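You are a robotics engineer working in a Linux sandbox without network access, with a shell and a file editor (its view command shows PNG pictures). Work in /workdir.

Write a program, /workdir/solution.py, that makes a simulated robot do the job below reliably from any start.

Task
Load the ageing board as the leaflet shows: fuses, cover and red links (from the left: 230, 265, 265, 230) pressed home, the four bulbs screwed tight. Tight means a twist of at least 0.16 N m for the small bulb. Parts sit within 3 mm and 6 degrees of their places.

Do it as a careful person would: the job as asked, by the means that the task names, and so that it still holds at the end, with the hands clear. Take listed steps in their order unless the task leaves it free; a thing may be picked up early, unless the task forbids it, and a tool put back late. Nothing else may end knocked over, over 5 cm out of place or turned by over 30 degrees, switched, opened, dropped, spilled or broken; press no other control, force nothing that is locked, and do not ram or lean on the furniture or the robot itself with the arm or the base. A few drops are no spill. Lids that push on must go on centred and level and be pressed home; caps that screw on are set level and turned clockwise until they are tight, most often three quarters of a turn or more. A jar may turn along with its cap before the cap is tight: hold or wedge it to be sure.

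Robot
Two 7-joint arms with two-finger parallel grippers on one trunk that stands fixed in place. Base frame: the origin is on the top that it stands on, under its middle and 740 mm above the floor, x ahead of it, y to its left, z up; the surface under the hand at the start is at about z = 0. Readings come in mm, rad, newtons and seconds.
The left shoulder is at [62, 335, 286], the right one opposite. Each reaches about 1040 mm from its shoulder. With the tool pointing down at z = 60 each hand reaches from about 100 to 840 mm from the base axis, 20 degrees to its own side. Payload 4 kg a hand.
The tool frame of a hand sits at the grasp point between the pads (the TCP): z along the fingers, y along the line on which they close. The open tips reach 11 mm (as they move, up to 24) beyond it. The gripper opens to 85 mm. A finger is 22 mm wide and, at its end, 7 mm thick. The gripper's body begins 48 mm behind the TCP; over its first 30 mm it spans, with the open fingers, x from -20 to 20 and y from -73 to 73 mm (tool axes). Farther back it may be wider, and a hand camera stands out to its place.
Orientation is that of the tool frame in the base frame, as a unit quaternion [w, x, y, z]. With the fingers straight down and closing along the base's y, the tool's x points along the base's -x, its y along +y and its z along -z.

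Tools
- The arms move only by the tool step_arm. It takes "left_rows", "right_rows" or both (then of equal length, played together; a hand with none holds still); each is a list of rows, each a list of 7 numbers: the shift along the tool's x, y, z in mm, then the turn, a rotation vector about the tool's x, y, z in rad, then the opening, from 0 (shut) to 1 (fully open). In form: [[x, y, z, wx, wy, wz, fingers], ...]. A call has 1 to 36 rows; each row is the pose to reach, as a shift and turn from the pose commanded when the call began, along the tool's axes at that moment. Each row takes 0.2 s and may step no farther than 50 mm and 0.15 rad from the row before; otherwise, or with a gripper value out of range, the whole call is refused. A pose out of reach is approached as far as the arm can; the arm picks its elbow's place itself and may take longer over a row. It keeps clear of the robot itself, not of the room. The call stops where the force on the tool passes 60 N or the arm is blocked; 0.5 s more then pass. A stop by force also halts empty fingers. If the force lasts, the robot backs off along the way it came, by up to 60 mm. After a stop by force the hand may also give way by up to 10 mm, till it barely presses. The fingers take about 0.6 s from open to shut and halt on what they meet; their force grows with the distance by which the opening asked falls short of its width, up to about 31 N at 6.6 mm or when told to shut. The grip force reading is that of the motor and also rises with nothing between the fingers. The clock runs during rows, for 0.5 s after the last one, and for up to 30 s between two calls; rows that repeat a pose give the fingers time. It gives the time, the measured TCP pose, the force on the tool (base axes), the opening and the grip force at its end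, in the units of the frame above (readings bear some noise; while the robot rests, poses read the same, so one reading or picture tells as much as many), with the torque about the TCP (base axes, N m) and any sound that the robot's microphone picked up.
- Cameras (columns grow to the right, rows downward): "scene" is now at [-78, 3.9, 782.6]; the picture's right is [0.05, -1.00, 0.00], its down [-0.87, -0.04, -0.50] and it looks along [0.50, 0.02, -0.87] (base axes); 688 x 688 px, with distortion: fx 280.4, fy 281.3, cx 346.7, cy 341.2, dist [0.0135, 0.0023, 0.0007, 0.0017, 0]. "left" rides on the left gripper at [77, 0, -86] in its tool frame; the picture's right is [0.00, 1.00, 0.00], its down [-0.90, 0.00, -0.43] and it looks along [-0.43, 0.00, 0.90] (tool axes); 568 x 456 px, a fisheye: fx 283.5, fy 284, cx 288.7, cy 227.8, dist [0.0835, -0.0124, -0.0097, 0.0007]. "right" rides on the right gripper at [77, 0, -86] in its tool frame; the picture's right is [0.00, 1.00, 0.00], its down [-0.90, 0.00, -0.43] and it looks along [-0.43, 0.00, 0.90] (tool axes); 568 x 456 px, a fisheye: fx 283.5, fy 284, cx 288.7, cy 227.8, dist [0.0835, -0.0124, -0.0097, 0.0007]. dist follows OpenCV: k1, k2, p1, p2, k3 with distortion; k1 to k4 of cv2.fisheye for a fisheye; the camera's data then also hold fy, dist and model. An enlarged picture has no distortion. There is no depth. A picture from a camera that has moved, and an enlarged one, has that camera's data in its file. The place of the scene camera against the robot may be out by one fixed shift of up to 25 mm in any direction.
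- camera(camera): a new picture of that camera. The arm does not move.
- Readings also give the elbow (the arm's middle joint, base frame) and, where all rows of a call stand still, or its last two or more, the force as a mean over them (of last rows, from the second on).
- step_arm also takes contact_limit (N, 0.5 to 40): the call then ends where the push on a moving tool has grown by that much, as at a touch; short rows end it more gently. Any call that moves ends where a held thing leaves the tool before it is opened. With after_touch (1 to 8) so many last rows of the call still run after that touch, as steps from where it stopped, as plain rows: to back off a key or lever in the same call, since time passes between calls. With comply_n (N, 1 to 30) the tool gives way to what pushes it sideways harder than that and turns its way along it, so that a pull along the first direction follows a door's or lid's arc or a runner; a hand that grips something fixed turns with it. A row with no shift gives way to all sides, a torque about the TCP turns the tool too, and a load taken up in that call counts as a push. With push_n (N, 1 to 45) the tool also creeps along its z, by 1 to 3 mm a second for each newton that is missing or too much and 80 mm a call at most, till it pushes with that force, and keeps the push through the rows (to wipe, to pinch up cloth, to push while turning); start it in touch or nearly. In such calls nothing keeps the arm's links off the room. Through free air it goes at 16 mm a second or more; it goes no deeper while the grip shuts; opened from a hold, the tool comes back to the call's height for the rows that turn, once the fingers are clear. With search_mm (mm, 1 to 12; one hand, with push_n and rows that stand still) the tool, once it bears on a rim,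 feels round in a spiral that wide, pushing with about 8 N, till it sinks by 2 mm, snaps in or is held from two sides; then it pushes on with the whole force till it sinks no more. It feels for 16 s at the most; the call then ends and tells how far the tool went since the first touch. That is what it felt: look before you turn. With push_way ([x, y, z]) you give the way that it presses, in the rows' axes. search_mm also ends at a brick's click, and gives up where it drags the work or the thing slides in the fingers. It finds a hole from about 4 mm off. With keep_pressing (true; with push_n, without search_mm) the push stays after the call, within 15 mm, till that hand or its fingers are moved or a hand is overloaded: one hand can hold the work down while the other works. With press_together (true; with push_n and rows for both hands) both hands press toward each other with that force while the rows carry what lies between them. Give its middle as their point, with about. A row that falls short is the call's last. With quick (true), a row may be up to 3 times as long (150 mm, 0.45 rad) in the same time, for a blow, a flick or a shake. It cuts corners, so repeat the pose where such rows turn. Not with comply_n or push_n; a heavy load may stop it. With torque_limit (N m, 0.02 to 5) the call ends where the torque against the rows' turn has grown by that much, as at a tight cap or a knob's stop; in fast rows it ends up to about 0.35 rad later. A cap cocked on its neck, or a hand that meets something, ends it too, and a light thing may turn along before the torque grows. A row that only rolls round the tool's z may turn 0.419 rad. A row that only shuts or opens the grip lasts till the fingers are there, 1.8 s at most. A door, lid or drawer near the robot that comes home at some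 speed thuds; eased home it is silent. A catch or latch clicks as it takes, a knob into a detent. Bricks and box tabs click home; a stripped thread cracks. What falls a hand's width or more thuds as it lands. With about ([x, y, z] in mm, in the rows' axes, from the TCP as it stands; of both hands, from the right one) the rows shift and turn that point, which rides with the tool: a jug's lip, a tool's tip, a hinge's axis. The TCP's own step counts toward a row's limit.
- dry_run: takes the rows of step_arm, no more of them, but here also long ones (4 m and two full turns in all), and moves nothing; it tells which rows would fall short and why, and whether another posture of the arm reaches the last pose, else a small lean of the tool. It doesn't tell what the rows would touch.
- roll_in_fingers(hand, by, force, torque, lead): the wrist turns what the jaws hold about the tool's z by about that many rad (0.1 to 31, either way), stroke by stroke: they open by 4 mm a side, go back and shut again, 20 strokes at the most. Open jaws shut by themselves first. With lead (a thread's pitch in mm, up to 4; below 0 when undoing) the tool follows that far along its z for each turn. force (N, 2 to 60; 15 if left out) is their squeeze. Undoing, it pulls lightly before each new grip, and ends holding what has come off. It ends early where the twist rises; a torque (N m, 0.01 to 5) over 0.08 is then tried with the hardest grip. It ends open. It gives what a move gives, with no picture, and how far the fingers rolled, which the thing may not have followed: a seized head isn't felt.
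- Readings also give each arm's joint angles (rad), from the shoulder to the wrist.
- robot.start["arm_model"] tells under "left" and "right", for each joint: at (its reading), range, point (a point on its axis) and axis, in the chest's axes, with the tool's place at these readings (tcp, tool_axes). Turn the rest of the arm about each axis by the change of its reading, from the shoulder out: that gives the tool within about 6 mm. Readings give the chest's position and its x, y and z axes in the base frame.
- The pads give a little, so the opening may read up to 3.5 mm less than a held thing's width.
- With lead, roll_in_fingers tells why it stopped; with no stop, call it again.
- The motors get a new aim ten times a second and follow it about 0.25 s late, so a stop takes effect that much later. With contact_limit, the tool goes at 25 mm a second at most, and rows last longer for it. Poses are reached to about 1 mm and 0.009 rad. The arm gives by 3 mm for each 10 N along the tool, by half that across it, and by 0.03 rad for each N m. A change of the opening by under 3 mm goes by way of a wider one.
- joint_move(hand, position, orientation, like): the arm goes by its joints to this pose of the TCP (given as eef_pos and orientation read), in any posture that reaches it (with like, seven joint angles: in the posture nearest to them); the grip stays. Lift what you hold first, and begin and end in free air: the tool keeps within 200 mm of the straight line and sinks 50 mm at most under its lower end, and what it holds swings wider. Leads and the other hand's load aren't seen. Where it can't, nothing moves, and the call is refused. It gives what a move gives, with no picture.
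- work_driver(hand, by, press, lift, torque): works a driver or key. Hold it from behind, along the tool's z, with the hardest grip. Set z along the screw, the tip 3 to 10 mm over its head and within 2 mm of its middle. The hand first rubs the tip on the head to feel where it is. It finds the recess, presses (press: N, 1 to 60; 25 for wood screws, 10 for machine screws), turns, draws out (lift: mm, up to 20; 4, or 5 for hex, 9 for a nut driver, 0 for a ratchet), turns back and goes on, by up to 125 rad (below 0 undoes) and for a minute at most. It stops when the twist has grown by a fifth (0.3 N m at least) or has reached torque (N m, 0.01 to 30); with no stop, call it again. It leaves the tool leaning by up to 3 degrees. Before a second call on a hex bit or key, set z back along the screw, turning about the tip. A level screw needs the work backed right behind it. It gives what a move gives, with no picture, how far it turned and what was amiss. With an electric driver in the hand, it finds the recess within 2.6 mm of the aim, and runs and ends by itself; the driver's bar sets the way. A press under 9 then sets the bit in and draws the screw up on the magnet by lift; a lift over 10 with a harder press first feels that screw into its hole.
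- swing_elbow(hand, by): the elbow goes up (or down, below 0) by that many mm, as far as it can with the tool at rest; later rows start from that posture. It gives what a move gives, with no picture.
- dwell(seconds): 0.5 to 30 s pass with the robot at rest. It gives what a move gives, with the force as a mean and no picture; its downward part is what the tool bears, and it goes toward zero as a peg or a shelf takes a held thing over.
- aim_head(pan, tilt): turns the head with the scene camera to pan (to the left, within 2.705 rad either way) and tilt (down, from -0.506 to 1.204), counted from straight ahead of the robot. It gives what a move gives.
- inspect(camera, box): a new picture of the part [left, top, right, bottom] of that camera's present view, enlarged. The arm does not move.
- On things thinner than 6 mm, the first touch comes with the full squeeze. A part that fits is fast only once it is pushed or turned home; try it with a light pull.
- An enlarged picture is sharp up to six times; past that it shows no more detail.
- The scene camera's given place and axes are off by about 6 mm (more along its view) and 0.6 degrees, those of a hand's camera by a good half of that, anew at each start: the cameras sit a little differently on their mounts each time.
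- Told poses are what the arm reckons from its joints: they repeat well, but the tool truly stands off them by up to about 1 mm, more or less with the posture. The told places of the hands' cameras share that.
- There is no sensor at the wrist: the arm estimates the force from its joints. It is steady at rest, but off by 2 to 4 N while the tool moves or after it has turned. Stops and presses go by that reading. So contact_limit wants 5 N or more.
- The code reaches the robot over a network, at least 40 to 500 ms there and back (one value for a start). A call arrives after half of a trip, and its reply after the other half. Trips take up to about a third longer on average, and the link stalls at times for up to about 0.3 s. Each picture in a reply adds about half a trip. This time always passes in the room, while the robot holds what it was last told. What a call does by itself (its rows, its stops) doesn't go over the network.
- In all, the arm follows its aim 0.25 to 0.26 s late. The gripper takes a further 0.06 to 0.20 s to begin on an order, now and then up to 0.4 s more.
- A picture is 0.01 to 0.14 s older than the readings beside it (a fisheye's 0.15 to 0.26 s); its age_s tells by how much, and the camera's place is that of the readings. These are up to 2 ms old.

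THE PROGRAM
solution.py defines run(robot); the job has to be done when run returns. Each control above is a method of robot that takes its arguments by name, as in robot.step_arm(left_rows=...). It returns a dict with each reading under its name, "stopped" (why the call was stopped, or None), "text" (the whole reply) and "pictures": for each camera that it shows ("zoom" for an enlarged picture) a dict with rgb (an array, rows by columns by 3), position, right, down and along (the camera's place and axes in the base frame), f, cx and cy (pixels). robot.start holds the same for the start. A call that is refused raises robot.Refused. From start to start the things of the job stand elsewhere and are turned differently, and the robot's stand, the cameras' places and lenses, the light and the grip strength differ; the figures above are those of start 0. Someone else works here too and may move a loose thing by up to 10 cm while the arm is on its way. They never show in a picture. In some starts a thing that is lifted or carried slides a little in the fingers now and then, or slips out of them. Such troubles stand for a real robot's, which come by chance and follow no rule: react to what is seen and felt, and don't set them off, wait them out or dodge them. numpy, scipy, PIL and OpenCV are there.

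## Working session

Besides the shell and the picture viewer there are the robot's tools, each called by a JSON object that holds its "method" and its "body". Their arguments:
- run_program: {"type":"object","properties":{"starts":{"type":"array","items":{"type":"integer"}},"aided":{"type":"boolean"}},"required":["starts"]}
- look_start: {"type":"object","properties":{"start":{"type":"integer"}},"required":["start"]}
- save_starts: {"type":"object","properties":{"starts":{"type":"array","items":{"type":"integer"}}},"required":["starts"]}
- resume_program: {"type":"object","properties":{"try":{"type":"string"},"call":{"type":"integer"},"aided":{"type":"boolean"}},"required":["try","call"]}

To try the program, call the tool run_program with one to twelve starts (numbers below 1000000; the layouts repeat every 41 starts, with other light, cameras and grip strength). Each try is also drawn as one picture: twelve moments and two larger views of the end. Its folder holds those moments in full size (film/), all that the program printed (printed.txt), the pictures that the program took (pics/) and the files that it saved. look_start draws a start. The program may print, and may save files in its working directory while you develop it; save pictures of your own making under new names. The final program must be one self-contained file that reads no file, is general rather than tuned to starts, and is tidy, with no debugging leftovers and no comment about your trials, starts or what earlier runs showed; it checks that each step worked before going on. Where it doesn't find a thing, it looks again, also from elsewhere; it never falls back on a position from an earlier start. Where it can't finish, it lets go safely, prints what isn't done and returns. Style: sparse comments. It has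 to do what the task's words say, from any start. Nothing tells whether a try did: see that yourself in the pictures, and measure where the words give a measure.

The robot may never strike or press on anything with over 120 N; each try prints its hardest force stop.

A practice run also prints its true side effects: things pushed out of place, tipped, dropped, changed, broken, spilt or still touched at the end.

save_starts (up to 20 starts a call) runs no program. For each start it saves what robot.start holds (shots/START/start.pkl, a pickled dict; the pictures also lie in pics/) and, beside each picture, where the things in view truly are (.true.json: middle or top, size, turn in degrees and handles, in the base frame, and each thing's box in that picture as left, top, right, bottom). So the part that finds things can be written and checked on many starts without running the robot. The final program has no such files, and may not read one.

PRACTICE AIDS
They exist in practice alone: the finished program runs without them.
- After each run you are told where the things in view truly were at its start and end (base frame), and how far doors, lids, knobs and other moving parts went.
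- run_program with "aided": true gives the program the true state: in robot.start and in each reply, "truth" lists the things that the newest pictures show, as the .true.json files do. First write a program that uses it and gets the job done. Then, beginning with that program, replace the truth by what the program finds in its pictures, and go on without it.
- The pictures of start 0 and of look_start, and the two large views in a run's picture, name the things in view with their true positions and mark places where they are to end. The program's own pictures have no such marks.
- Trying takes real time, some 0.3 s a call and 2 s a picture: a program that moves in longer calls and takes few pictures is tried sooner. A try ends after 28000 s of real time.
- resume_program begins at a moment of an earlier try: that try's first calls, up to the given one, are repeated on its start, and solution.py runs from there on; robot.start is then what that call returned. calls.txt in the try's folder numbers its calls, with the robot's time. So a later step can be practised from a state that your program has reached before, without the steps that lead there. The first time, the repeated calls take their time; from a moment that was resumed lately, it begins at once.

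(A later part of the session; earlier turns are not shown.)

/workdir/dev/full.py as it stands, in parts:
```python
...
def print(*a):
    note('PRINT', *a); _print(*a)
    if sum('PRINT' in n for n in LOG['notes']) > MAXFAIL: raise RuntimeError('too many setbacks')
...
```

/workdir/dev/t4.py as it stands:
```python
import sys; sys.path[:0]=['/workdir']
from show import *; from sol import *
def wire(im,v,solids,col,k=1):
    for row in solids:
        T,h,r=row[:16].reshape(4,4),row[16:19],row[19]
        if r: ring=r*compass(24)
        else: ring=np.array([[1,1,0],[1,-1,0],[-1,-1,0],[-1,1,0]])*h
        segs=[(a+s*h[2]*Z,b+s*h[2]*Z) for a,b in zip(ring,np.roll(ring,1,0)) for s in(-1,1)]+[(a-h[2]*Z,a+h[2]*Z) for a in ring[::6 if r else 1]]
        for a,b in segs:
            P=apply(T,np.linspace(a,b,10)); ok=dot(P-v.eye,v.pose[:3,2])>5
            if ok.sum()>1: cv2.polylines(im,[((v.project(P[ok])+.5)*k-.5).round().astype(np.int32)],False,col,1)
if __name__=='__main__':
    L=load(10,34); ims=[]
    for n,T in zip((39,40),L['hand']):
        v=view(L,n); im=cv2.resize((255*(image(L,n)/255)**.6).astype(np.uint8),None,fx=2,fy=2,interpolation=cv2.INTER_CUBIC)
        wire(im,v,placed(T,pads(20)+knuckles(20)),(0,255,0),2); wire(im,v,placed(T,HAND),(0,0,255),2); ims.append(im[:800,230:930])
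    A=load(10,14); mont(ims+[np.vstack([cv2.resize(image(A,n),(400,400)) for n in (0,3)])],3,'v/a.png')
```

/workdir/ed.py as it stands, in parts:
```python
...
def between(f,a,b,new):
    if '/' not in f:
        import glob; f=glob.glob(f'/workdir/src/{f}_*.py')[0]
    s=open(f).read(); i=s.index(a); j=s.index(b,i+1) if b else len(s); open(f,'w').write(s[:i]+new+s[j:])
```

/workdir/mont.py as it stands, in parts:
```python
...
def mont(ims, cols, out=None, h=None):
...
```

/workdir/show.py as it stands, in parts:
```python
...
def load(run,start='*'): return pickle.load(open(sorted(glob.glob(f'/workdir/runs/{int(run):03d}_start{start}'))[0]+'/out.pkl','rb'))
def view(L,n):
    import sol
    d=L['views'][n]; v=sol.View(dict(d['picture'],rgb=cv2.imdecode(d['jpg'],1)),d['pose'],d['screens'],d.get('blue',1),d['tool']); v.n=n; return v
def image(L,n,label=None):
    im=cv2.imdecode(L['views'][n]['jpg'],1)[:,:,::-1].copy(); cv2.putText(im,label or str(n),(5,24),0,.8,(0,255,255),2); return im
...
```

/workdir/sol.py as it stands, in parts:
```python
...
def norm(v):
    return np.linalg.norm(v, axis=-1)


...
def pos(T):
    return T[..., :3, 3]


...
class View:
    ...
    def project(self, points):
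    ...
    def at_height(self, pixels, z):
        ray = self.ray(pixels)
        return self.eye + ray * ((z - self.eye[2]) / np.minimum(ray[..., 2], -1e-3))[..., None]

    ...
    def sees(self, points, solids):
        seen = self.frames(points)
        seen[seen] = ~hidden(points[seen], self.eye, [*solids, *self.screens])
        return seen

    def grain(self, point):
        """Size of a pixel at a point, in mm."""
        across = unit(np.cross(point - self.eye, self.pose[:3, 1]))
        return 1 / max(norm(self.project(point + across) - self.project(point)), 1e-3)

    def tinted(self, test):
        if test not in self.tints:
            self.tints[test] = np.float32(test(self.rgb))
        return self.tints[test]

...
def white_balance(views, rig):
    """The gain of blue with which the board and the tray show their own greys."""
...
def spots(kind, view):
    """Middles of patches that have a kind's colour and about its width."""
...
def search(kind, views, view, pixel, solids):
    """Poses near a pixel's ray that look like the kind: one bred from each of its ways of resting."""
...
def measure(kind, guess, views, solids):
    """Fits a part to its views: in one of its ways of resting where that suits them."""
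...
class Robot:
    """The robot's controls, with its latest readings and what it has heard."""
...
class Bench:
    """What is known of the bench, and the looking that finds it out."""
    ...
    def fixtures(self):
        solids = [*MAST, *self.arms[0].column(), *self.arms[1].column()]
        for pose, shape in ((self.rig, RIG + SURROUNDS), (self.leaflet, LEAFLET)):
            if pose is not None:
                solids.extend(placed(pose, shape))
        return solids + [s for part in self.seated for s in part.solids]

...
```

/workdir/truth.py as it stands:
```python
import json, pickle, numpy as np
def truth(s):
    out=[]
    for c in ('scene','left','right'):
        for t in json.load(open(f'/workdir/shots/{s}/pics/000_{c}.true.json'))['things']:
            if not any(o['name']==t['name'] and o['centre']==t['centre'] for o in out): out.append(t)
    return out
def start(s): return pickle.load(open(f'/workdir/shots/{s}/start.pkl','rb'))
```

```bash
cd /workdir && ls . dev && cat dev/t5.py dev/t21.py dev/log.py dev/full.py build.py && nproc
```

```text
.:
build.py
dev
e_tmp.py
ed.py
ev.sh
keep
mont.py
n.sh
pics
rigs.json
runs
shots
show.py
sol.py
solution.py
src
start0
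truth.py
v
vv.py

dev:
full.py
geo0.py
lib0.py
log.py
m1.py
m2.py
m3.py
m4.py
m5.py
m6.py
m7.py
rigs.json
t1.py
t10.py
t11.py
t12.py
t13.py
t14.py
t15.py
t16.py
t17.py
t18.py
t19.py
t2.py
t20.py
t21.py
t22.py
t23.py
t3.py
t4.py
t5.py
t6.py
t7.py
t8.py
t9.py
tour.py
why.py
import os; os.environ['OMP_NUM_THREADS']=os.environ['OPENBLAS_NUM_THREADS']='1'
import sys,time; sys.path[:0]=['/workdir','/workdir/dev']
from show import *; from sol import *; from truth import start
from t4 import wire
cv2.setNumThreads(1)
class R: start=start(2)
def kind_of(n): return Cover if 'cover' in n else Fuse if 'fuse' in n else Link if 'link' in n else Bulb if 'bulb' in n else None
MID={Fuse:0,Cover:-13,Link:-7,Bulb:-18.5}
def mid(p): return apply(p.pose,MID[p.kind]*Z)
def draw(L,v,parts,label):
    im=image(L,v.n,label)
    for p in parts:
        for u in v.project(outline(p.kind.outline,p.pose[None],v.eye)[1]): cv2.circle(im,tuple(u.round().astype(int).tolist()),2,(255,0,255),-1)
        if p.kind is Link: wire(im,v,p.solids[1:],(255,255,0))
    return im
def one(a):
    L=load(*a.split(':')); b=Bench(Robot(R)); b.rig,b.leaflet=L['rig'],L['leaflet']; out=[]; ims=[]; st=[]
    T=[t for t in L['start']['truth'] if kind_of(t['name'])]; found=set()
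    for cam in ('scene','left','right'):
        ns=[n for n,d in enumerate(L['views']) if d['cam']==cam]; g=white_balance([view(L,n) for n in (ns[-3:] if cam=='scene' else ns[:3])],b.rig)
        for n in ns: L['views'][n]['blue']=g
    for e in L['sets']:
        if (len(e)>2)!=(MODE=='close'): continue
        if len(e)>2 and ONLY and ONLY not in e[0]: continue
        for vs in ([[view(L,n) for n in e[1]]] if len(e)>2 else [[view(L,n)] for n in e[1]]):
            t0=time.time(); bad=False
            for v in vs: v.pose=shift(Z*(int(a.split(':')[0])<12))@v.pose
            b.loose=[]; P=b.record(vs,np.array(e[2]['centre']) if len(e)>2 else None); dt=time.time()-t0; hit=False
            for p in P:
                t=min((t for t in T if kind_of(t['name']) is p.kind),key=lambda t:norm(mid(p)-t['centre'])); d=mid(p)-t['centre']
                if norm(d)>(4 if len(e)>2 else 25): out.append(f"{a} v{vs[0].n} FALSE {p.kind.name} {p.agree:.2f} {d.round()} at {apply(inv(b.rig),pos(p.pose)).round()}"); bad=True
                elif len(e)==2: found.add(T.index(t)); st.append((p.kind.name,*d,p.agree,dt))
                elif t==e[2]: hit=True; st.append((p.kind.name,*d,p.agree,dt))
            if len(e)>2 and not hit: out.append(f"{a} v{vs[0].n} MISS {e[0]} {e[2]['centre']}"); bad=True
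            if bad: ims+=[draw(L,v,P,f'{a} {v.n}') for v in vs]
    if MODE!='close': out+=[f"{a} MISS {t['name']} {t['centre']}" for i,t in enumerate(T) if i not in found]
    return out,ims,st
if __name__=='__main__':
    import multiprocessing as mp
    MODE,_,ONLY=sys.argv[1].partition(':'); rs=mp.Pool(2).map(one,sys.argv[2:],1)
    print('\n'.join(sum((r[0] for r in rs),[])[:40])); ims=sum((r[1] for r in rs),[]); st=sum((r[2] for r in rs),[])
    for k in sorted({s[0] for s in st}):
        A=np.array([s[1:] for s in st if s[0]==k]); print(k,len(A),'mean',A.mean(0),'sd',A[:,:3].std(0),'agree',np.sort(A[:,3])[:5])
    if ims: mont(ims[:18],6,'v/a.png',330)
from t7 import *
def pstr(p): return f"{p.kind.name}{pos(p.pose).round().astype(int).tolist()} up{p.pose[2,:3].round(2).tolist()} {p.agree:.2f}{'S' if p.sure else ''}"
def bench(L,s,upto):
    class Q: start=start(s%41)
    b=Job(Robot(Q)); world(s%41,b); b.loose=[]
    for kk in KINDS[:upto]: b.seated+=[Part(kk,b.rig@shift(x)) for x in kk.seats]
    return b
def one(a):
    run,s,upto,ns=a.split(':'); L=load(run,s); b=bench(L,int(s),int(upto)); vs=[view(L,int(n)) for n in ns.split(',')]; t=time.time()
    P=[p for p in b.record(vs) if p.kind.name[0] in os.environ.get("K","fclb")]; print(a,'; '.join(map(pstr,P)),f't{time.time()-t:.0f}',flush=True); return draw(L,vs[0],P,a)
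if __name__=='__main__':
    import multiprocessing as mp
    mont(mp.Pool(2).map(one,sys.argv[1:],1),4,'../v/a.png',340)
import pickle, time, traceback
np.set_printoptions(suppress=True, precision=2, linewidth=200)
LOG = dict(calls=[], views=[], notes=[], truth=[])
def note(*a):
    LOG['notes'].append(f"[{len(LOG['calls'])} v{len(LOG['views'])-1}] " + ' '.join(str(x) for x in a))
_call = Robot.call
def call(self, control, **k):
    r = _call(self, control, **k)
    LOG['calls'].append(dict(name=control, args={a: (len(b), b[-1]) if 'rows' in a else b for a, b in k.items()},
        r={a: b for a, b in r.items() if a not in ('pictures', 'text')}, cpu=time.process_time(), wall=time.time()))
    if control == 'roll_in_fingers' or 'search_mm' in k: LOG['calls'][-1]['text'] = r['text']
    if control == 'swing_elbow': note('SWING', k)
    return r
Robot.call = call
def logged(f):
    def g(self, *a, **k):
        v = f(self, *a, **k); v.n = len(LOG['views'])
        LOG['views'].append(dict(picture={a: b for a, b in v.picture.items() if a != 'rgb'}, jpg=cv2.imencode('.jpg', v.picture['rgb'], [1, 97, cv2.IMWRITE_JPEG_SAMPLING_FACTOR, 0x111111])[1],
            pose=v.pose, screens=v.screens, tool=v.tool, blue=v.blue, call=len(LOG['calls']), cam=getattr(self, 'name', 'scene')))
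        return v
    return g
Arm.look = logged(Arm.look); Bench.scene = logged(Bench.scene)
def spy(name, show):
    f = globals()[name]
    def g(*a, **k):
        r = f(*a, **k); note(name, show(r)); return r
    globals()[name] = g
def six(T): return np.r_[pos(T), turn_of(T) / DEG].round(1).tolist()
spy('sight_rig', lambda r: (six(r[0]), round(float(r[1]), 2)))
spy('align', lambda r: (six(r[0]), (r[1] * [1, 1, 1, 1e3, 1e3, 1e3]).round(1).tolist())); spy('find_leaflet', lambda r: (six(r[0]), r[1]))
def guarded(main):
    def run(robot):
        t = time.time(); LOG['start'] = {a: b for a, b in robot.start.items() if a != 'pictures'}
        try: main(robot)
        except Exception: note('CRASH', traceback.format_exc()[-700:])
        note('wall', round(time.time() - t), 'cpu', round(time.process_time()))
        pickle.dump(LOG, open('out.pkl', 'wb')); open('notes.txt', 'w').write('\n'.join(LOG['notes']) + '\n')
    return run
def mspy(cls, name, show=None, pre=None):
    f = getattr(cls, name)
    def g(self, *a, **k):
        if pre: note(name + '>', pre(self, *a, **k))
        r = f(self, *a, **k)
        if show and 'pose' not in k: note(name, show(self, r, *a))
        return r
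    setattr(cls, name, g)
def pstr(p): return f"{p.kind.name}{six(p.pose)} {p.agree:.2f}{'S' if p.sure else ''}"
def lean(T): return int(np.arccos(np.clip(-T[2, 2], -1, 1)) / DEG + .5)
mspy(Bench, 'record', lambda s, r, *a: '; '.join(pstr(p) for p in r))
mspy(Bench, 'examine', pre=lambda s, p: pstr(p))
mspy(Job, 'pick', lambda s, r, p, m: f"gap {m.arm.gap} {pstr(p)} hold {six(s.hold)}", lambda s, p, m: pstr(p))
mspy(Job, 'sight_hold', lambda s, r, a: f"{six(s.hold)} gap {a.gap} mount {pos(a.mount).round(2)}")
mspy(Job, 'sight_board', lambda s, r, *a: six(inv(s.rig) @ r))
for n in ('centre', 'press_home', 'screw', 'confirm', 'recover', 'put_down', 'survey', 'release'):
    if hasattr(Job, n): mspy(Job, n, pre=lambda *a, **k: '')
mspy(Arm, 'ease', lambda s, r, *a: f"short {r:.1f} at {pos(s.pose)} F {s.reading('contact_force')}")
mspy(Arm, 'press', lambda s, r, *a: f"{a} at {pos(s.pose)} F {s.reading('contact_force')} {r.get('heard')} {r['stopped']}")
for n in ('plan_seating', 'plan_staging'): mspy(Job, n, lambda s, m, p, *a: m.cost < 999 and f"{m.arm.name} cost {m.cost:.1f} g{m.grip.cost:.1f} w{m.grip.width} open {m.opening} lean {lean(m.pick @ m.grip.aim)},{lean(m.place @ m.grip.tool)} to {pos(m.place).round()}")
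_fit = fit
import sys
def fit(edges, guess, *a, **k):
    r = _fit(edges, guess, *a, **k); f = sys._getframe(1); who = f.f_code.co_name
    if who.startswith('<'): who = f.f_back.f_code.co_name
    if who in ('approach', 'sits', 'sight_hold', 'sight_board'): note('  fit', who, (pos(r[0]) - pos(guess)).round(1), round(angle_between(r[0], guess) / DEG, 1), r[1])
    return r
_print = print
def print(*a):
    note('PRINT', *a); _print(*a)
    if sum('PRINT' in n for n in LOG['notes']) > MAXFAIL: raise RuntimeError('too many setbacks')
MAXFAIL, MAXWALL = 14, 3000
_call2 = Robot.call
def call2(self, *a, **k):
    if LOG['calls'] and LOG['calls'][-1]['wall'] - LOG['calls'][0]['wall'] > MAXWALL: raise RuntimeError('too long')
    return _call2(self, *a, **k)
Robot.call = call2
mspy(Arm, 'untwist', pre=lambda s: s.reading('joint angles'))
_travel = Arm.travel
def travel(self, goal, solids, load=()):
    try: _travel(self, goal, solids, load)
    except Setback as e:
        LOG.setdefault('ways', []).append((self.name, len(LOG['calls']), goal, solids, load)); note('TRAVEL', e, six(goal)); raise
Arm.travel = travel
run = guarded(run)
import glob,sys
src=''.join(open(f).read() for f in sorted(glob.glob('/workdir/src/*.py'))).rstrip()+'\n'
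open('/workdir/sol.py','w').write(src)
if len(sys.argv)>1:
    open('/workdir/solution.py','w').write(src+''.join('\n\n'+open(f'/workdir/dev/{a}.py').read() for a in sys.argv[1:] if a!='final'))
2
```

```bash
cd /workdir && python3 build.py && cd dev && (time python3 t5.py close 9:2 9:20 10:24 10:14) 2>&1 | tail -30
```

```text
multiprocessing.pool.RemoteTraceback: 
"""
Traceback (most recent call last):
  File "/workdir/dev/t5.py", line 17, in one
    L=load(*a.split(':')); b=Bench(Robot(R)); b.rig,b.leaflet=L['rig'],L['leaflet']; out=[]; ims=[]; st=[]
                                                              ~^^^^^^^
KeyError: 'rig'
"""

The above exception was the direct cause of the following exception:

Traceback (most recent call last):
  File "/workdir/dev/t5.py", line 40, in <module>
    MODE,_,ONLY=sys.argv[1].partition(':'); rs=mp.Pool(2).map(one,sys.argv[2:],1)
                                               ~~~~~~~~~~~~~~^^^^^^^^^^^^^^^^^^^^
KeyError: 'rig'

real	1m14.265s
user	1m47.007s
sys	0m0.806s
```

```bash
cd /workdir/dev && (time python3 t5.py wide 9:2 9:20 10:24 10:14) 2>&1 | tail -40; cat t7.py; cat ../show.py; cat ../n.sh ../ev.sh
```

```text
multiprocessing.pool.RemoteTraceback: 
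"""
Traceback (most recent call last):
  File "/workdir/dev/t5.py", line 17, in one
    L=load(*a.split(':')); b=Bench(Robot(R)); b.rig,b.leaflet=L['rig'],L['leaflet']; out=[]; ims=[]; st=[]
                                                              ~^^^^^^^
KeyError: 'rig'
"""

The above exception was the direct cause of the following exception:

Traceback (most recent call last):
  File "/workdir/dev/t5.py", line 40, in <module>
    MODE,_,ONLY=sys.argv[1].partition(':'); rs=mp.Pool(2).map(one,sys.argv[2:],1)
                                               ~~~~~~~~~~~~~~^^^^^^^^^^^^^^^^^^^^
KeyError: 'rig'

real	1m16.957s
user	2m1.697s
sys	0m2.182s
from t5 import *
import sol,json
from truth import truth
def rig_of(s):
    S=start(s)
    class Q: start=S
    b=Bench(Robot(Q)); p=S['pictures']['scene']; v=View(p,told_pose(p),[]); hs=[View(S['pictures'][c],told_pose(S['pictures'][c]),[]) for c in('left','right')]
    P=shift([[x,y,0] for x in(245,295) for y in range(-180,621,50)])
    return pos(P[likeness(RIG_OUTLINE,P,[v]+hs,9).argmax()]).tolist()
def world(s,b):
    b.rig=shift(RIGS[s]); b.leaflet=b.rig@shift([280,0,0])
    for t in truth(s):
        k=kind_of(t['name']); T=shift(t['centre'])@turn(Z,(t.get('yaw',0)+90)*DEG)
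        if 'leaflet' in t['name']: b.leaflet=level(T)
        if not k: continue
        if k is Link and t['tilt']>20: T=T@turn(Y,np.pi/2)
        if k is Bulb and t['tilt']>5:
            c=[shift(t['centre'])@turn(Z,a*DEG)@turn(X,t['tilt']*DEG) for a in (range(0,360,5) if abs(t['tilt']-90)>3 else [s*70])]
            T=max(c,key=lambda T:distance(skin(placed(T@shift(18.5*Z),k.solids),6),b.fixtures()[8:]).min().clip(None,0)-.1*abs(distance(skin(placed(T@shift(18.5*Z),k.solids[:2]),6),b.fixtures()[8:]).min()))
        b.loose.append(Part(k,T@shift(-MID[k]*Z),1,True))
def step(b,p):
    k=p.kind; m=b.plan_seating(p)
    if m.cost>5 and k.holders: m=b.plan_seating(p,k.holders)
    if m.cost>7:
        m2=b.plan_staging(p)
        if m2.cost+2<m.cost: return m2,'S'
    return m,'N' if m.cost>999 else 'H' if k is Link and pos(m.place)[2]<40 else 'D'
def one(s):
    class Q: start=start(s)
    b=Job(Robot(Q)); world(s,b); out=f'{s} {RIGS[s][:2]}: '; tm=0
    for k in KINDS:
        for p in sorted([p for p in b.loose if p.kind is k],key=lambda p:p.pose[2,2]>.8):
            o=f'{k.name[0]}{pos(p.pose)[:2].astype(int).tolist()}'; d='N'
            for n in range(4 if os.environ.get('K',k.name[0])==k.name[0] else 0):
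                t0=time.time(); m,d=step(b,p); tm=max(tm,time.time()-t0)
                if d=='N': o+=' NONE'; break
                lean=[int(np.arccos(-T[2,2].clip(-1,1))/DEG+.5) for T in(m.pick@m.grip.aim,m.place@m.grip.tool)]
                o+=f" {d}{m.arm.name[0]}{m.grip.width:.0f}:{lean[0]}/{lean[1]}={m.cost:.0f}"; p.pose=m.place
                if d=='D': break
            if '=' in o and (n or m.cost>7) or 'NONE' in o: out+=o+'; '
            b.loose.remove(p); p.pose=above(m.place,-k.brought) if d=='D' else b.rig@shift(b.vacant(k)[0]); b.seated.append(p)
    sc=[round(min(a.strain(b.rig@shift(x)@Bulb.twins@Bulb.grips[0].tool).min() for a in b.arms)) for x in Bulb.seats]
    return out+f' t{tm:.0f} '+(str(sc) if max(sc)>1 else '')
if not os.path.exists('rigs.json'): json.dump([rig_of(s) for s in range(41)],open('rigs.json','w'))
RIGS=np.array(json.load(open('rigs.json'))).astype(int).tolist()
if __name__=='__main__':
    import multiprocessing as mp
    for r in mp.Pool(2).imap(one,list(map(int,sys.argv[1:])) or range(41)): print(r,flush=True)
import sys,pickle,glob,cv2,numpy as np
from mont import mont
np.set_printoptions(suppress=True,precision=2,linewidth=220)
def load(run,start='*'): return pickle.load(open(sorted(glob.glob(f'/workdir/runs/{int(run):03d}_start{start}'))[0]+'/out.pkl','rb'))
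def view(L,n):
    import sol
    d=L['views'][n]; v=sol.View(dict(d['picture'],rgb=cv2.imdecode(d['jpg'],1)),d['pose'],d['screens'],d.get('blue',1),d['tool']); v.n=n; return v
def image(L,n,label=None):
    im=cv2.imdecode(L['views'][n]['jpg'],1)[:,:,::-1].copy(); cv2.putText(im,label or str(n),(5,24),0,.8,(0,255,255),2); return im
def calls(L,a=0,b=9999):
    for i,c in list(enumerate(L['calls'],1))[max(a-1,0):b]:
        r=c['r']; k=c['args']
        if 'time_s' not in r: print(i,c['name'],k); continue
        h='left' if 'left_rows' in k or k.get('hand')=='left' else 'right'
        ex={a:b for a,b in r.items() if not a.startswith(('left_','right_','chest','head ','left joints','right joints')) and a not in('truth','time_s') and b}
        print(i,h[0],r['time_s'],k.get(h+'_rows',[c['name']])[0],{a:b for a,b in k.items() if 'rows' not in a and a not in('hand','push_way')} or '',r[h+'_eef_pos'],'q',np.round(r[h+'_joint angles'],1).tolist(),'ez',round(r[h+'_elbow'][2]),'F',np.round(r[h+'_contact_force']).astype(int).tolist(),'g',r[h+'_finger_gap'],str(ex or '')[:230])
if __name__=='__main__':
    L=load(*sys.argv[1].split(':'))
    if sys.argv[2]=='c': calls(L,*map(int,sys.argv[3:]))
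    else: mont([image(L,int(n)) for n in sys.argv[4:]],int(sys.argv[2]),'/workdir/v/a.png',int(sys.argv[3]))
#!/bin/bash
# n.sh RUN START FROM TO [width] [exclude-regex]
awk -v a=$3 -v b=$4 '{n=substr($1,2)+0; if(n>=a&&n<=b&&$1~/^\[/)print}' runs/$(printf %03d $1)_start$2/notes.txt | grep -Ev "sight_rig|align|leaflet|\] sight_board|release>|recover>${6:+|$6}" | sed 's/-0\.0\b/0/g; s/\b0\.0\b/0/g; s/\.0\b//g; s/, / /g; s/  */ /g' | cut -c1-${5:-130}
#!/bin/bash
# ev.sh RUN START PATTERN BEFORE AFTER [exclude] [nth]
n=$(grep "PRINT.*$3" runs/$(printf %03d $1)_start$2/notes.txt | sed -n "${7:-1}p" | sed 's/^\[\([0-9]*\).*/\1/'); echo "== $2 $3 at $n"; ./n.sh $1 $2 $((n-$4)) $((n+$5)) ${W:-150} "${6:-confirm}"
```

```bash
cd /workdir && ls runs | tr '\n' ' '; python3 - <<'E'
import glob,pickle
for d in sorted(glob.glob('runs/00[5-9]*')+glob.glob('runs/01[01]*')):
    try:
        L=pickle.load(open(d+'/out.pkl','rb'))
        if 'sets' in L and 'rig' in L: print(d, len(L['sets']))
    except Exception as e: pass
E
```

```text
004_start2 005_start2 006_start2 006_start43 007_start2 008_start2 009_start12 009_start14 009_start2 009_start20 010_start12 010_start14 010_start16 010_start19 010_start24 010_start25 010_start26 010_start31 010_start32 010_start34 010_start38 010_start6 011_start12 011_start14 011_start26 011_start32 011_start38 011_start6 012_start14 013_start0 013_start12 013_start2 013_start20 013_start24 013_start6 014_start12 014_start17 014_start25 014_start26 014_start36 014_start6 015_start13 015_start25 015_start26 015_start28 015_start30 015_start36 016_start14 016_start16 016_start19 016_start24 016_start26 016_start28 016_start29 016_start3 016_start31 016_start34 016_start7 016_start9 017_start1 017_start10 017_start11 017_start15 017_start18 017_start21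 017_start22 017_start23 017_start27 017_start4 017_start5 017_start8 018_start32 018_start33 018_start35 018_start37 018_start38 018_start39 018_start40 018_start47 018_start61 018_start66 018_start75 018_start84 runs/009_start2 16
runs/009_start20 16
runs/010_start12 1
runs/010_start16 16
runs/010_start19 1
runs/010_start24 16
runs/010_start25 16
runs/010_start26 1
runs/010_start31 16
runs/010_start32 1
runs/010_start34 16
runs/010_start38 1
runs/010_start6 1
runs/011_start12 16
runs/011_start14 1
runs/011_start26 16
runs/011_start32 16
runs/011_start38 16
runs/011_start6 16
```

```bash
cd /workdir/dev && (time python3 t5.py close 9:2 9:20 10:24 10:16 10:25 10:31 10:34 11:12 11:26 11:32 11:38 11:6) 2>&1 | tail -30
```

```text
10:16 v25 MISS cartridge fuse [457.0, 47.0, 5.0]
10:16 v29 FALSE bulb 0.78 [-4.  1.  5.] at [-158.  192.   26.]
10:16 v33 FALSE bulb 0.96 [-6. -2. -1.] at [ 18. 235.  67.]
10:16 v33 FALSE bulb 0.81 [-4.  0.  0.] at [-21. 316.  68.]
10:16 v33 MISS small bulb [293.0, 490.0, 49.0]
10:16 v35 FALSE bulb 0.84 [ 4.  2. -0.] at [-13. 319.  67.]
10:16 v37 MISS clear fuse cover [240.0, 596.0, 20.0]
10:34 v17 FALSE fuse 0.74 [ 4. -2. 12.] at [  68. -189.   17.]
10:34 v23 FALSE bulb 0.85 [ 6.  5. 15.] at [ -6. 226.  45.]
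11:32 v31 FALSE bulb 0.81 [ 19. -48. -21.] at [ -6. 267.  28.]
bulb 47 mean [-0.15  0.04 -0.15  0.89  3.38] sd [0.85 0.69 0.75] agree [0.67 0.71 0.76 0.79 0.8 ]
cover 11 mean [ 0.14 -0.23  0.    1.    1.74] sd [0.63 0.46 0.  ] agree [1. 1. 1. 1. 1.]
fuse 47 mean [-0.1   0.04  0.14  0.89  3.03] sd [0.55 0.61 0.57] agree [0.72 0.75 0.76 0.76 0.8 ]
link 48 mean [-0.32 -0.2  -0.    0.97  2.53] sd [0.7  0.86 0.33] agree [0.68 0.81 0.93 0.93 0.94]

real	3m56.796s
user	7m32.379s
sys	0m1.768s
```

```bash
cd /workdir && cp v/a.png v/reg.png && cat keep/src_018/*.py > sol.py && cd dev && python3 t5.py close 10:16 10:34 11:32 2>&1 | tail -30; cd .. && python3 build.py
```

```text
10:16 v25 MISS cartridge fuse [457.0, 47.0, 5.0]
10:16 v29 FALSE bulb 0.78 [-4.  1.  5.] at [-158.  192.   26.]
10:16 v33 FALSE bulb 0.96 [-6. -2. -1.] at [ 18. 235.  67.]
10:16 v33 FALSE bulb 0.81 [-4.  0.  0.] at [-21. 316.  68.]
10:16 v33 MISS small bulb [293.0, 490.0, 49.0]
10:16 v35 FALSE bulb 0.84 [ 4.  2. -0.] at [-13. 319.  67.]
10:34 v17 FALSE fuse 0.74 [ 4. -2. 12.] at [  68. -189.   17.]
10:34 v23 FALSE bulb 0.85 [ 6.  5. 15.] at [ -6. 226.  45.]
11:32 v31 FALSE bulb 0.81 [ 19. -48. -21.] at [ -6. 267.  28.]
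bulb 11 mean [-0.66  0.15 -0.1   0.84  2.87] sd [1.34 0.65 1.11] agree [0.71 0.76 0.79 0.81 0.82]
cover 3 mean [-1.41  0.29  0.    0.88  1.81] sd [1.35 0.92 0.  ] agree [0.64 1.   1.  ]
fuse 11 mean [-0.    0.29  0.24  0.89  2.27] sd [0.77 0.55 0.29] agree [0.72 0.76 0.82 0.87 0.88]
link 12 mean [-0.63  0.14  0.2   0.96  1.77] sd [0.77 1.2  0.55] agree [0.68 0.93 0.93 0.99 1.  ]
```

View /workdir/v/reg.png

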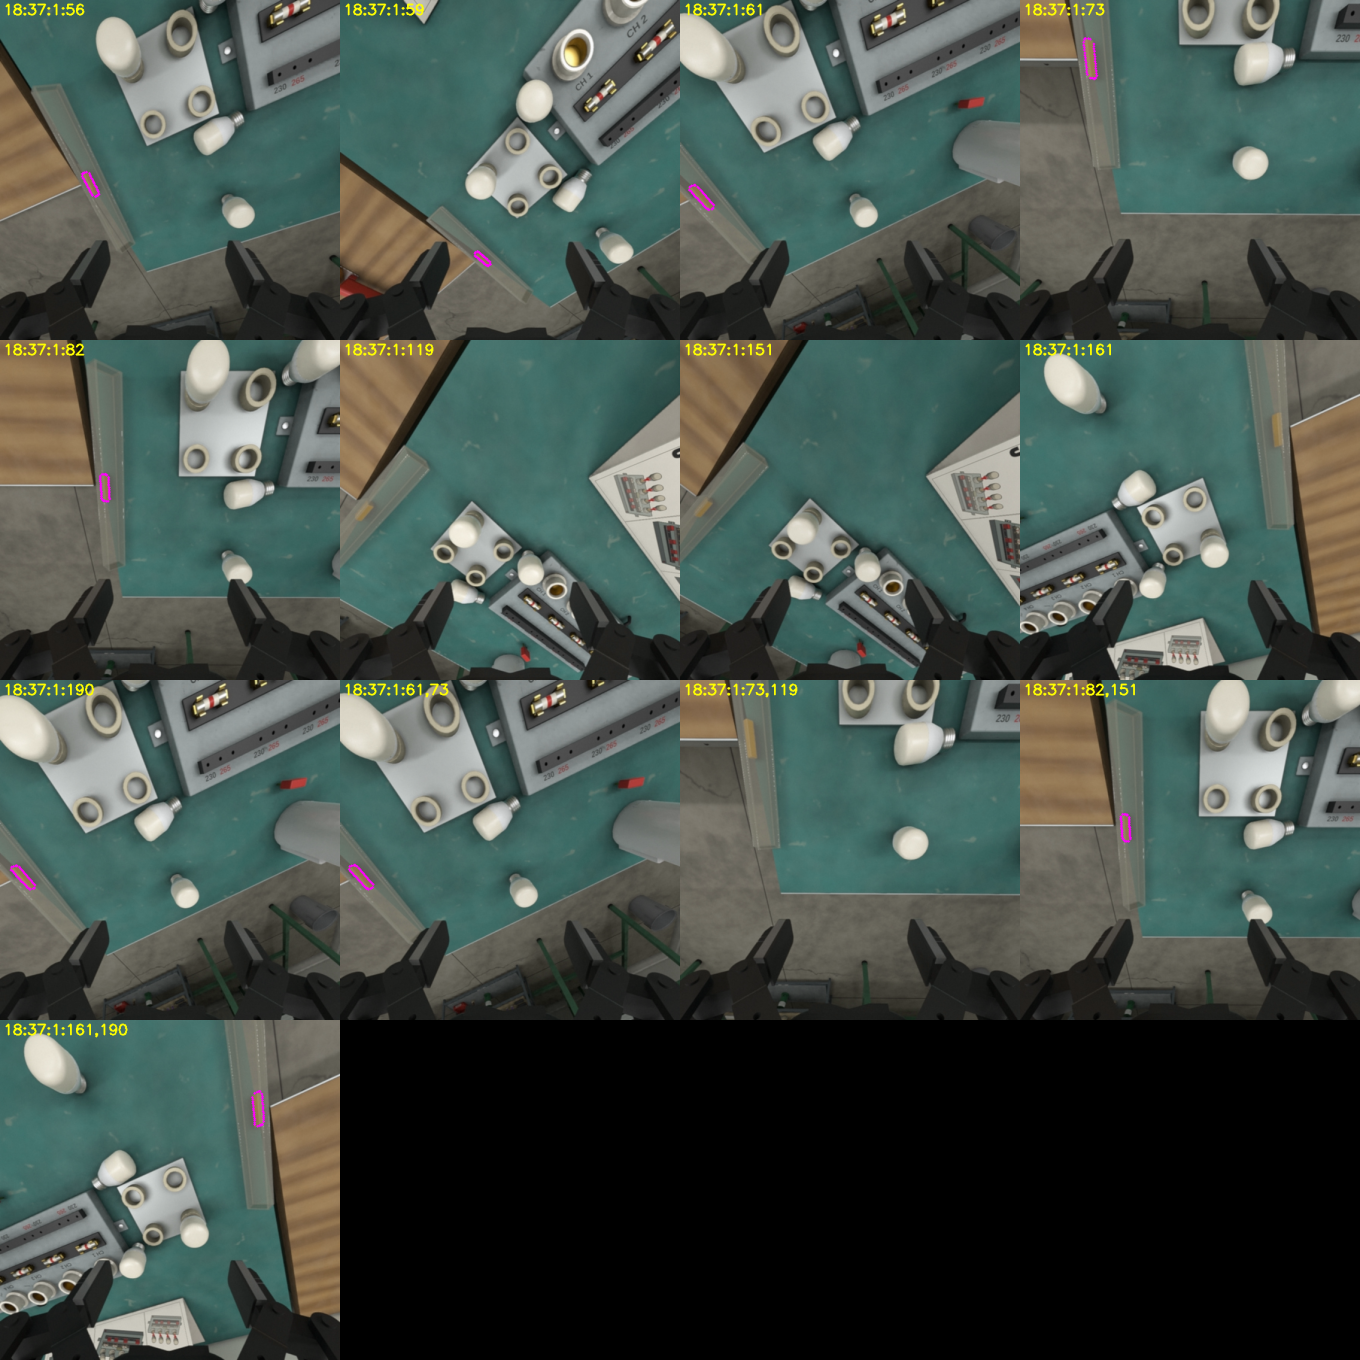

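```bash
cd /workdir && sed -i "s#'v/a.png'#'/workdir/v/a.png'#" dev/t5.py && cd dev && (time python3 t5.py wide 9:2 9:20 10:24 10:16 10:25 10:31 10:34 11:12 11:26 11:32 11:38 11:6) 2>&1 | tail -50
```

```text
9:2 MISS clear fuse cover [461.0, 439.0, 20.0]
9:20 v6 FALSE bulb 0.89 [ 5. 25.  4.] at [ 35. 328.  53.]
9:20 MISS clear fuse cover [365.0, 441.0, 20.0]
10:24 v21 FALSE bulb 0.64 [ -73. -468.   -0.] at [ -29. -280.   61.]
10:25 v8 FALSE bulb 0.68 [-186. -591.   -1.] at [-330. -390.   61.]
10:31 v26 FALSE bulb 0.65 [-159.  -58.   -0.] at [-352.   73.   61.]
10:34 v8 FALSE bulb 0.63 [-340. -545.    1.] at [-353. -325.   26.]
10:34 v8 FALSE bulb 0.66 [-351. -599.   -1.] at [-363. -391.   27.]
10:34 v8 FALSE bulb 0.84 [-137. -402.   -5.] at [-310. -101.   50.]
10:34 v8 FALSE bulb 0.65 [-148. -255.  -15.] at [-335.   23.   28.]
10:34 v8 FALSE bulb 0.82 [-160. -418.  -14.] at [-351. -139.   28.]
11:12 v8 FALSE link 1.00 [  6. -18.  18.] at [ 122. -183.   32.]
11:12 v8 FALSE bulb 0.64 [-164. -662.   -0.] at [-321. -422.   61.]
11:12 v8 FALSE bulb 0.72 [-175. -276.   -9.] at [-339.  -19.   31.]
11:12 v32 FALSE bulb 0.76 [-187.   67.  -20.] at [-363.  304.   22.]
11:26 v5 FALSE bulb 0.66 [ 308. -716.   11.] at [ 134. -561.   67.]
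11:26 v8 FALSE bulb 0.67 [-176. -525.  -14.] at [-358. -386.   29.]
11:26 v8 FALSE bulb 0.62 [-175. -206.  -12.] at [-345.  -78.   31.]
11:26 v32 FALSE bulb 0.74 [-161.   71.  -21.] at [-360.  309.   22.]
11:26 MISS small bulb [44.0, 177.0, 43.0]
11:32 v5 FALSE bulb 0.74 [  41. -764.   11.] at [ 132. -563.   68.]
11:32 v8 FALSE bulb 0.75 [-259. -413.   -0.] at [-302. -221.   56.]
11:32 v8 FALSE bulb 0.77 [-282. -286.  -14.] at [-345. -113.   26.]
11:32 v24 FALSE bulb 0.74 [-291.  -68.  -21.] at [-359.  109.   22.]
11:32 v24 FALSE bulb 0.75 [-294.  104.  -21.] at [-349.  312.   22.]
11:32 v24 FALSE bulb 0.63 [ -23. -246.    6.] at [ 76. -63.  64.]
11:32 MISS clear fuse cover [482.0, 381.0, 20.0]
11:38 MISS red link plug [98.0, 7.0, 19.0]
11:38 MISS small bulb [461.0, 533.0, 23.0]
11:6 v5 FALSE bulb 0.65 [ 172. -193.   14.] at [26. -8. 72.]
11:6 v6 FALSE bulb 0.64 [ 174. -192.   13.] at [30. -7. 70.]
11:6 v6 FALSE bulb 0.61 [ 171. -266.   13.] at [ 23. -82.  71.]
11:6 v15 FALSE bulb 0.68 [-210. -491.  -21.] at [-357. -298.   22.]
11:6 v15 FALSE bulb 0.76 [-189. -555.   -7.] at [-346. -387.   50.]
11:6 v15 FALSE bulb 0.74 [ -99. -105.   -2.] at [-314.  179.   55.]
11:6 v15 FALSE bulb 0.75 [-206. -161.  -21.] at [-355.   30.   22.]
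11:6 v16 FALSE bulb 0.76 [  29. -346.   12.] at [ 62. -88.  61.]
bulb 97 mean [-1.15  0.33  0.39  0.93  7.87] sd [3.44 3.14 3.7 ] agree [0.71 0.76 0.78 0.78 0.78]
cover 11 mean [0.02 0.28 0.   0.99 9.16] sd [1.02 1.96 0.  ] agree [0.95 0.97 0.98 1.   1.  ]
fuse 108 mean [-0.16  0.08 -0.57  0.84  7.76] sd [1.64 1.27 3.21] agree [0.64 0.69 0.69 0.69 0.69]
link 98 mean [-0.73  0.09  0.92  0.98  8.28] sd [3.79 2.8  3.24] agree [0.77 0.82 0.82 0.82 0.85]

real	3m51.174s
user	7m9.399s
sys	0m5.493s
```

```bash
cd /workdir && cat keep/src_018/*.py > sol.py && cd dev && python3 t5.py wide 9:2 9:20 10:24 10:16 10:25 10:31 10:34 11:12 11:26 11:32 11:38 11:6 2>&1 | grep -v "at \[-3" | tail -30; cd .. && python3 build.py
```

```text
9:20 v6 FALSE bulb 0.89 [ 5. 25.  4.] at [ 35. 328.  53.]
10:24 v21 FALSE bulb 0.64 [ -73. -468.   -0.] at [ -29. -280.   61.]
10:24 v22 FALSE bulb 0.63 [-4. 69. -1.] at [ 19. 434.  22.]
11:12 v8 FALSE link 1.00 [  6. -18.  18.] at [ 122. -183.   32.]
11:26 v5 FALSE bulb 0.66 [ 308. -716.   11.] at [ 134. -561.   67.]
11:26 MISS small bulb [44.0, 177.0, 43.0]
11:32 v5 FALSE bulb 0.74 [  41. -764.   11.] at [ 132. -563.   68.]
11:32 v24 FALSE bulb 0.63 [ -23. -246.    6.] at [ 76. -63.  64.]
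11:38 MISS red link plug [98.0, 7.0, 19.0]
11:38 MISS small bulb [461.0, 533.0, 23.0]
11:6 v5 FALSE bulb 0.65 [ 172. -193.   14.] at [26. -8. 72.]
11:6 v6 FALSE bulb 0.64 [ 174. -192.   13.] at [30. -7. 70.]
11:6 v6 FALSE bulb 0.61 [ 171. -266.   13.] at [ 23. -82.  71.]
11:6 v16 FALSE bulb 0.76 [  29. -346.   12.] at [ 62. -88.  61.]
bulb 97 mean [-1.15  0.33  0.39  0.93  6.18] sd [3.44 3.14 3.7 ] agree [0.71 0.76 0.78 0.78 0.78]
cover 20 mean [-0.98 -0.43  2.58  0.99  5.52] sd [1.3  1.49 5.57] agree [0.94 0.97 0.97 1.   1.  ]
fuse 108 mean [-0.16  0.08 -0.57  0.84  6.16] sd [1.64 1.27 3.21] agree [0.64 0.69 0.69 0.69 0.69]
link 98 mean [-0.73  0.09  0.92  0.98  6.43] sd [3.79 2.8  3.24] agree [0.77 0.82 0.82 0.82 0.85]
```

```bash
cd /workdir/dev && cat > t24.py <<'E'
from t5 import *
ims=[]
for a in sys.argv[1:]:
    L=load(*a.split(':')); b=Bench(Robot(R)); b.rig,b.leaflet=L['rig'],L['leaflet']
    t=[t for t in L['start']['truth'] if 'cover' in t['name']][0]; c=np.array(t['centre'])+13*Z
    for cam in ('scene','left','right'):
        ns=[n for n,d in enumerate(L['views']) if d['cam']==cam]; g=white_balance([view(L,n) for n in (ns[-3:] if cam=='scene' else ns[:3])],b.rig)
        for n in ns: L['views'][n]['blue']=g
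    for e in L['sets']:
        if len(e)>2: continue
        for n in e[1]:
            v=view(L,n); S=b.fixtures()
            if not v.sees(c[None],S)[0]: continue
            uv=v.project(c); sp=[p for p in spots(Cover,v) if norm(p-uv)*v.grain(c)<40]
            r=[(round(measure(Cover,g,[v],S).agree,2)) for p in sp for g in search(Cover,[v],v,p,S)]
            print(a,n,L['views'][n]['cam'],[((p-uv)*v.grain(c)).round() for p in sp],r)
            u,w=uv.astype(int); h=60; f=lambda A:cv2.resize(cv2.getRectSubPix(np.uint8(np.clip(A,0,255)),(2*h,2*h),(float(u),float(w))),(240,240),interpolation=0)
            ims+=[f(v.rgb[:,:,::-1]),f(np.dstack([v.tinted(tawniness),v.tinted(yellowness),v.tinted(goldenness)])*255)]
mont(ims,6,'/workdir/v/a.png',200)
E
python3 t24.py 9:2 9:20 11:32 10:24 11:6
```

```text
9:2 7 scene [] []
9:20 7 scene [] []
11:32 7 scene [] []
10:24 6 scene [array([2., 0.])] [np.float64(0.92), np.float64(0.86), np.float64(0.95), np.float64(0.72)]
10:24 7 scene [] []
10:24 22 left [array([-2.,  2.])] [np.float64(0.98), np.float64(1.0), np.float64(0.89)]
11:6 16 left [array([0., 1.])] [np.float64(1.0), np.float64(1.0), np.float64(0.79)]
```

View /workdir/v/a.png

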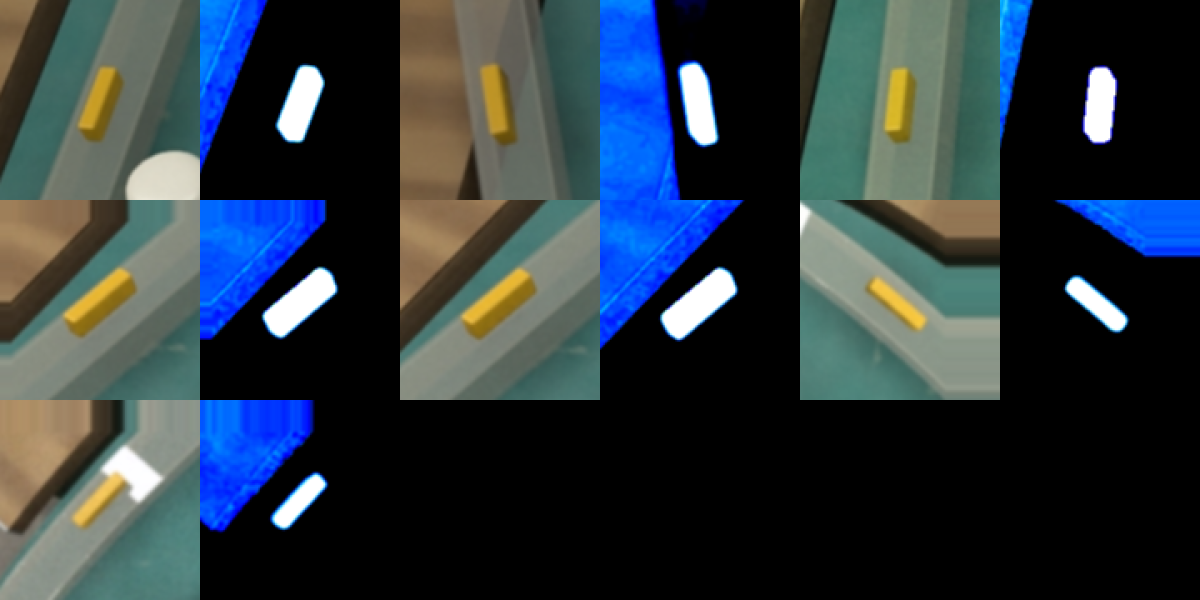

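```bash
cd /workdir/dev && cat > t25.py <<'E'
from t5 import *
for a in sys.argv[1:]:
    *r,n=a.split(':'); L=load(*r); v=view(L,int(n))
    t=[t for t in L['start']['truth'] if 'cover' in t['name']][0]; c=np.array(t['centre'])+13*Z; u,w=v.project(c).astype(int)
    depth = cv2.distanceTransform(np.uint8(v.tinted(tawniness) > 0.5), cv2.DIST_L2, 5)
    print(a, depth[w-8:w+8,u-8:u+8].max(), v.grain(c), len(list(spots(Cover,v))))
E
python3 t25.py 9:2:7 9:20:7 11:32:7 10:24:7
```

```text
9:2:7 9.5907 0.8638038615451217 2
9:20:7 9.5907 0.8030202870118235 4
11:32:7 9.0 0.8662315395834578 2
10:24:7 10.187599 0.8387304854655298 6
```

```bash
cd /workdir/dev && cat >> t25.py <<'E'
    print((v.size), [(r,cv2.connectedComponents(np.uint8(depth>r))[0]) for r in (3,9,20)])
    ims=globals().get('ims',[])+[image(L,int(n)),np.uint8(np.dstack([np.clip(depth*8,0,255)]*3))]
mont(ims,4,'/workdir/v/a.png',300)
E
python3 t25.py 9:2:7 9:20:7 11:32:7 10:24:7
```

```text
9:2:7 9.5907 0.8638038615451217 2
[688 688] [(3, 7), (9, 4), (20, 2)]
9:20:7 9.5907 0.8030202870118235 4
[688 688] [(3, 8), (9, 9), (20, 2)]
11:32:7 9.0 0.8662315395834578 2
[688 688] [(3, 6), (9, 3), (20, 2)]
10:24:7 10.187599 0.8387304854655298 6
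[688 688] [(3, 7), (9, 5), (20, 3)]
```

View /workdir/v/a.png

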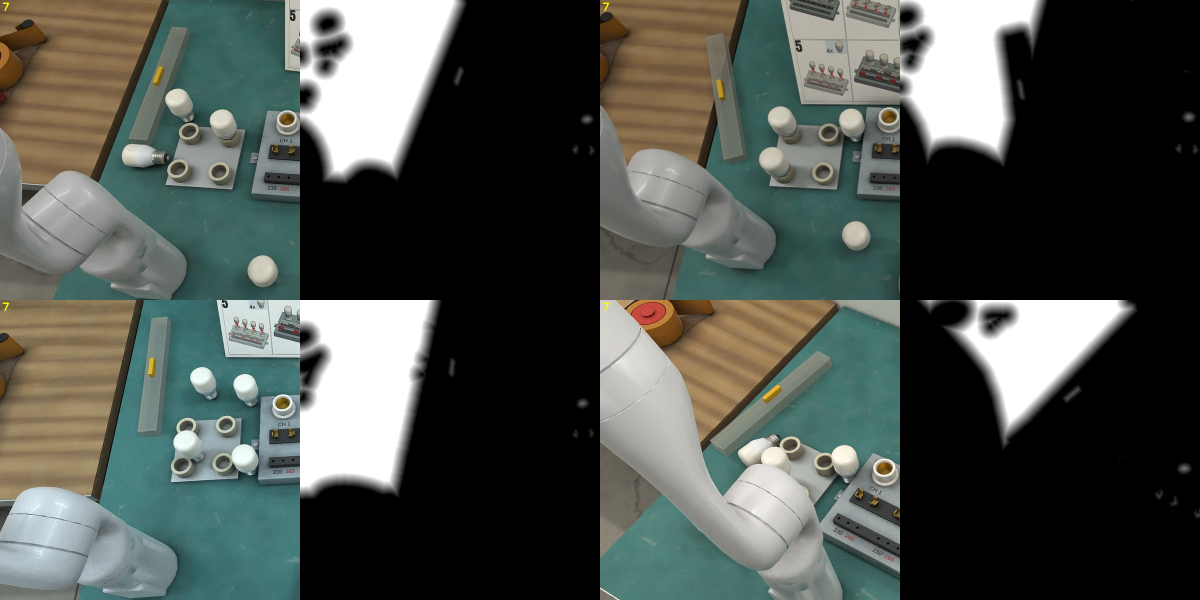

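```bash
cd /workdir && cat > e_tmp.py <<'E'
from ed import *
between('e','def spots(','def search(','''def spots(kind, view):
    """Middles of patches that have a kind's colour and about its width."""
    mask = np.uint8(view.tinted(kind.colour) > 0.5)
    depth, patches = cv2.distanceTransform(mask, cv2.DIST_L2, 5), cv2.connectedComponents(mask)[1]
    for _ in range(120):
        _, radius, _, peak = cv2.minMaxLoc(depth)
        if radius < 1.3:
            break
        spent = cv2.floodFill(np.uint8(depth > 0.7 * radius), None, peak, 2, flags=8)[1]
        ridge = np.argwhere(spent == 2)[:, ::-1]
        for pixel in [peak, *ridge[::len(ridge) // 20 + 1].tolist()]:
            cv2.circle(spent, pixel, int(1.2 * radius + 1), 2, -1)
        depth[(spent == 2) & (patches == patches[peak[::-1]])] = 0
        if kind.girth[0] < radius * view.grain(view.at_height(ridge.mean(0), pos(kind.rests)[:, 2].mean())) < kind.girth[1]:
            yield ridge.mean(0)


''')
E
python3 e_tmp.py; cat ed.py; python3 build.py; cd dev; python3 t5.py wide 9:2 9:20 10:24 10:16 10:25 10:31 10:34 11:12 11:26 11:32 11:38 11:6 2>&1 | grep -v "at \[-3" | tail -30
```

```text
def sub(f,a,b,n=1):
    if '/' not in f:
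        import glob; f=glob.glob(f'/workdir/src/{f}_*.py')[0]
    s=open(f).read(); assert a in s,(f,a); assert n==0 or s.count(a)==1,('many',f,a); open(f,'w').write(s.replace(a,b))
def between(f,a,b,new):
    if '/' not in f:
        import glob; f=glob.glob(f'/workdir/src/{f}_*.py')[0]
    s=open(f).read(); i=s.index(a); j=s.index(b,i+1) if b else len(s); open(f,'w').write(s[:i]+new+s[j:])
9:20 v6 FALSE bulb 0.89 [ 5. 25.  4.] at [ 35. 328.  53.]
10:24 v21 FALSE bulb 0.64 [ -73. -468.   -0.] at [ -29. -280.   61.]
11:12 v8 FALSE link 1.00 [  6. -18.  18.] at [ 122. -183.   32.]
11:26 v5 FALSE bulb 0.66 [ 308. -716.   11.] at [ 134. -561.   67.]
11:26 MISS small bulb [44.0, 177.0, 43.0]
11:32 v5 FALSE bulb 0.74 [  41. -764.   11.] at [ 132. -563.   68.]
11:32 v24 FALSE bulb 0.63 [ -23. -246.    6.] at [ 76. -63.  64.]
11:38 MISS red link plug [98.0, 7.0, 19.0]
11:38 MISS small bulb [461.0, 533.0, 23.0]
11:6 v5 FALSE bulb 0.65 [ 172. -193.   14.] at [26. -8. 72.]
11:6 v6 FALSE bulb 0.64 [ 174. -192.   13.] at [30. -7. 70.]
11:6 v6 FALSE bulb 0.61 [ 171. -266.   13.] at [ 23. -82.  71.]
11:6 v16 FALSE bulb 0.76 [  29. -346.   12.] at [ 62. -88.  61.]
bulb 97 mean [-1.15  0.33  0.39  0.93  9.18] sd [3.44 3.14 3.7 ] agree [0.71 0.76 0.78 0.78 0.78]
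cover 20 mean [-0.5   0.12  0.    1.    8.06] sd [1.06 1.56 0.  ] agree [0.97 0.97 0.98 1.   1.  ]
fuse 108 mean [-0.16  0.08 -0.57  0.84  8.79] sd [1.64 1.27 3.21] agree [0.64 0.69 0.69 0.69 0.69]
link 98 mean [-0.73  0.09  0.92  0.98  9.33] sd [3.79 2.8  3.24] agree [0.77 0.82 0.82 0.82 0.85]
```

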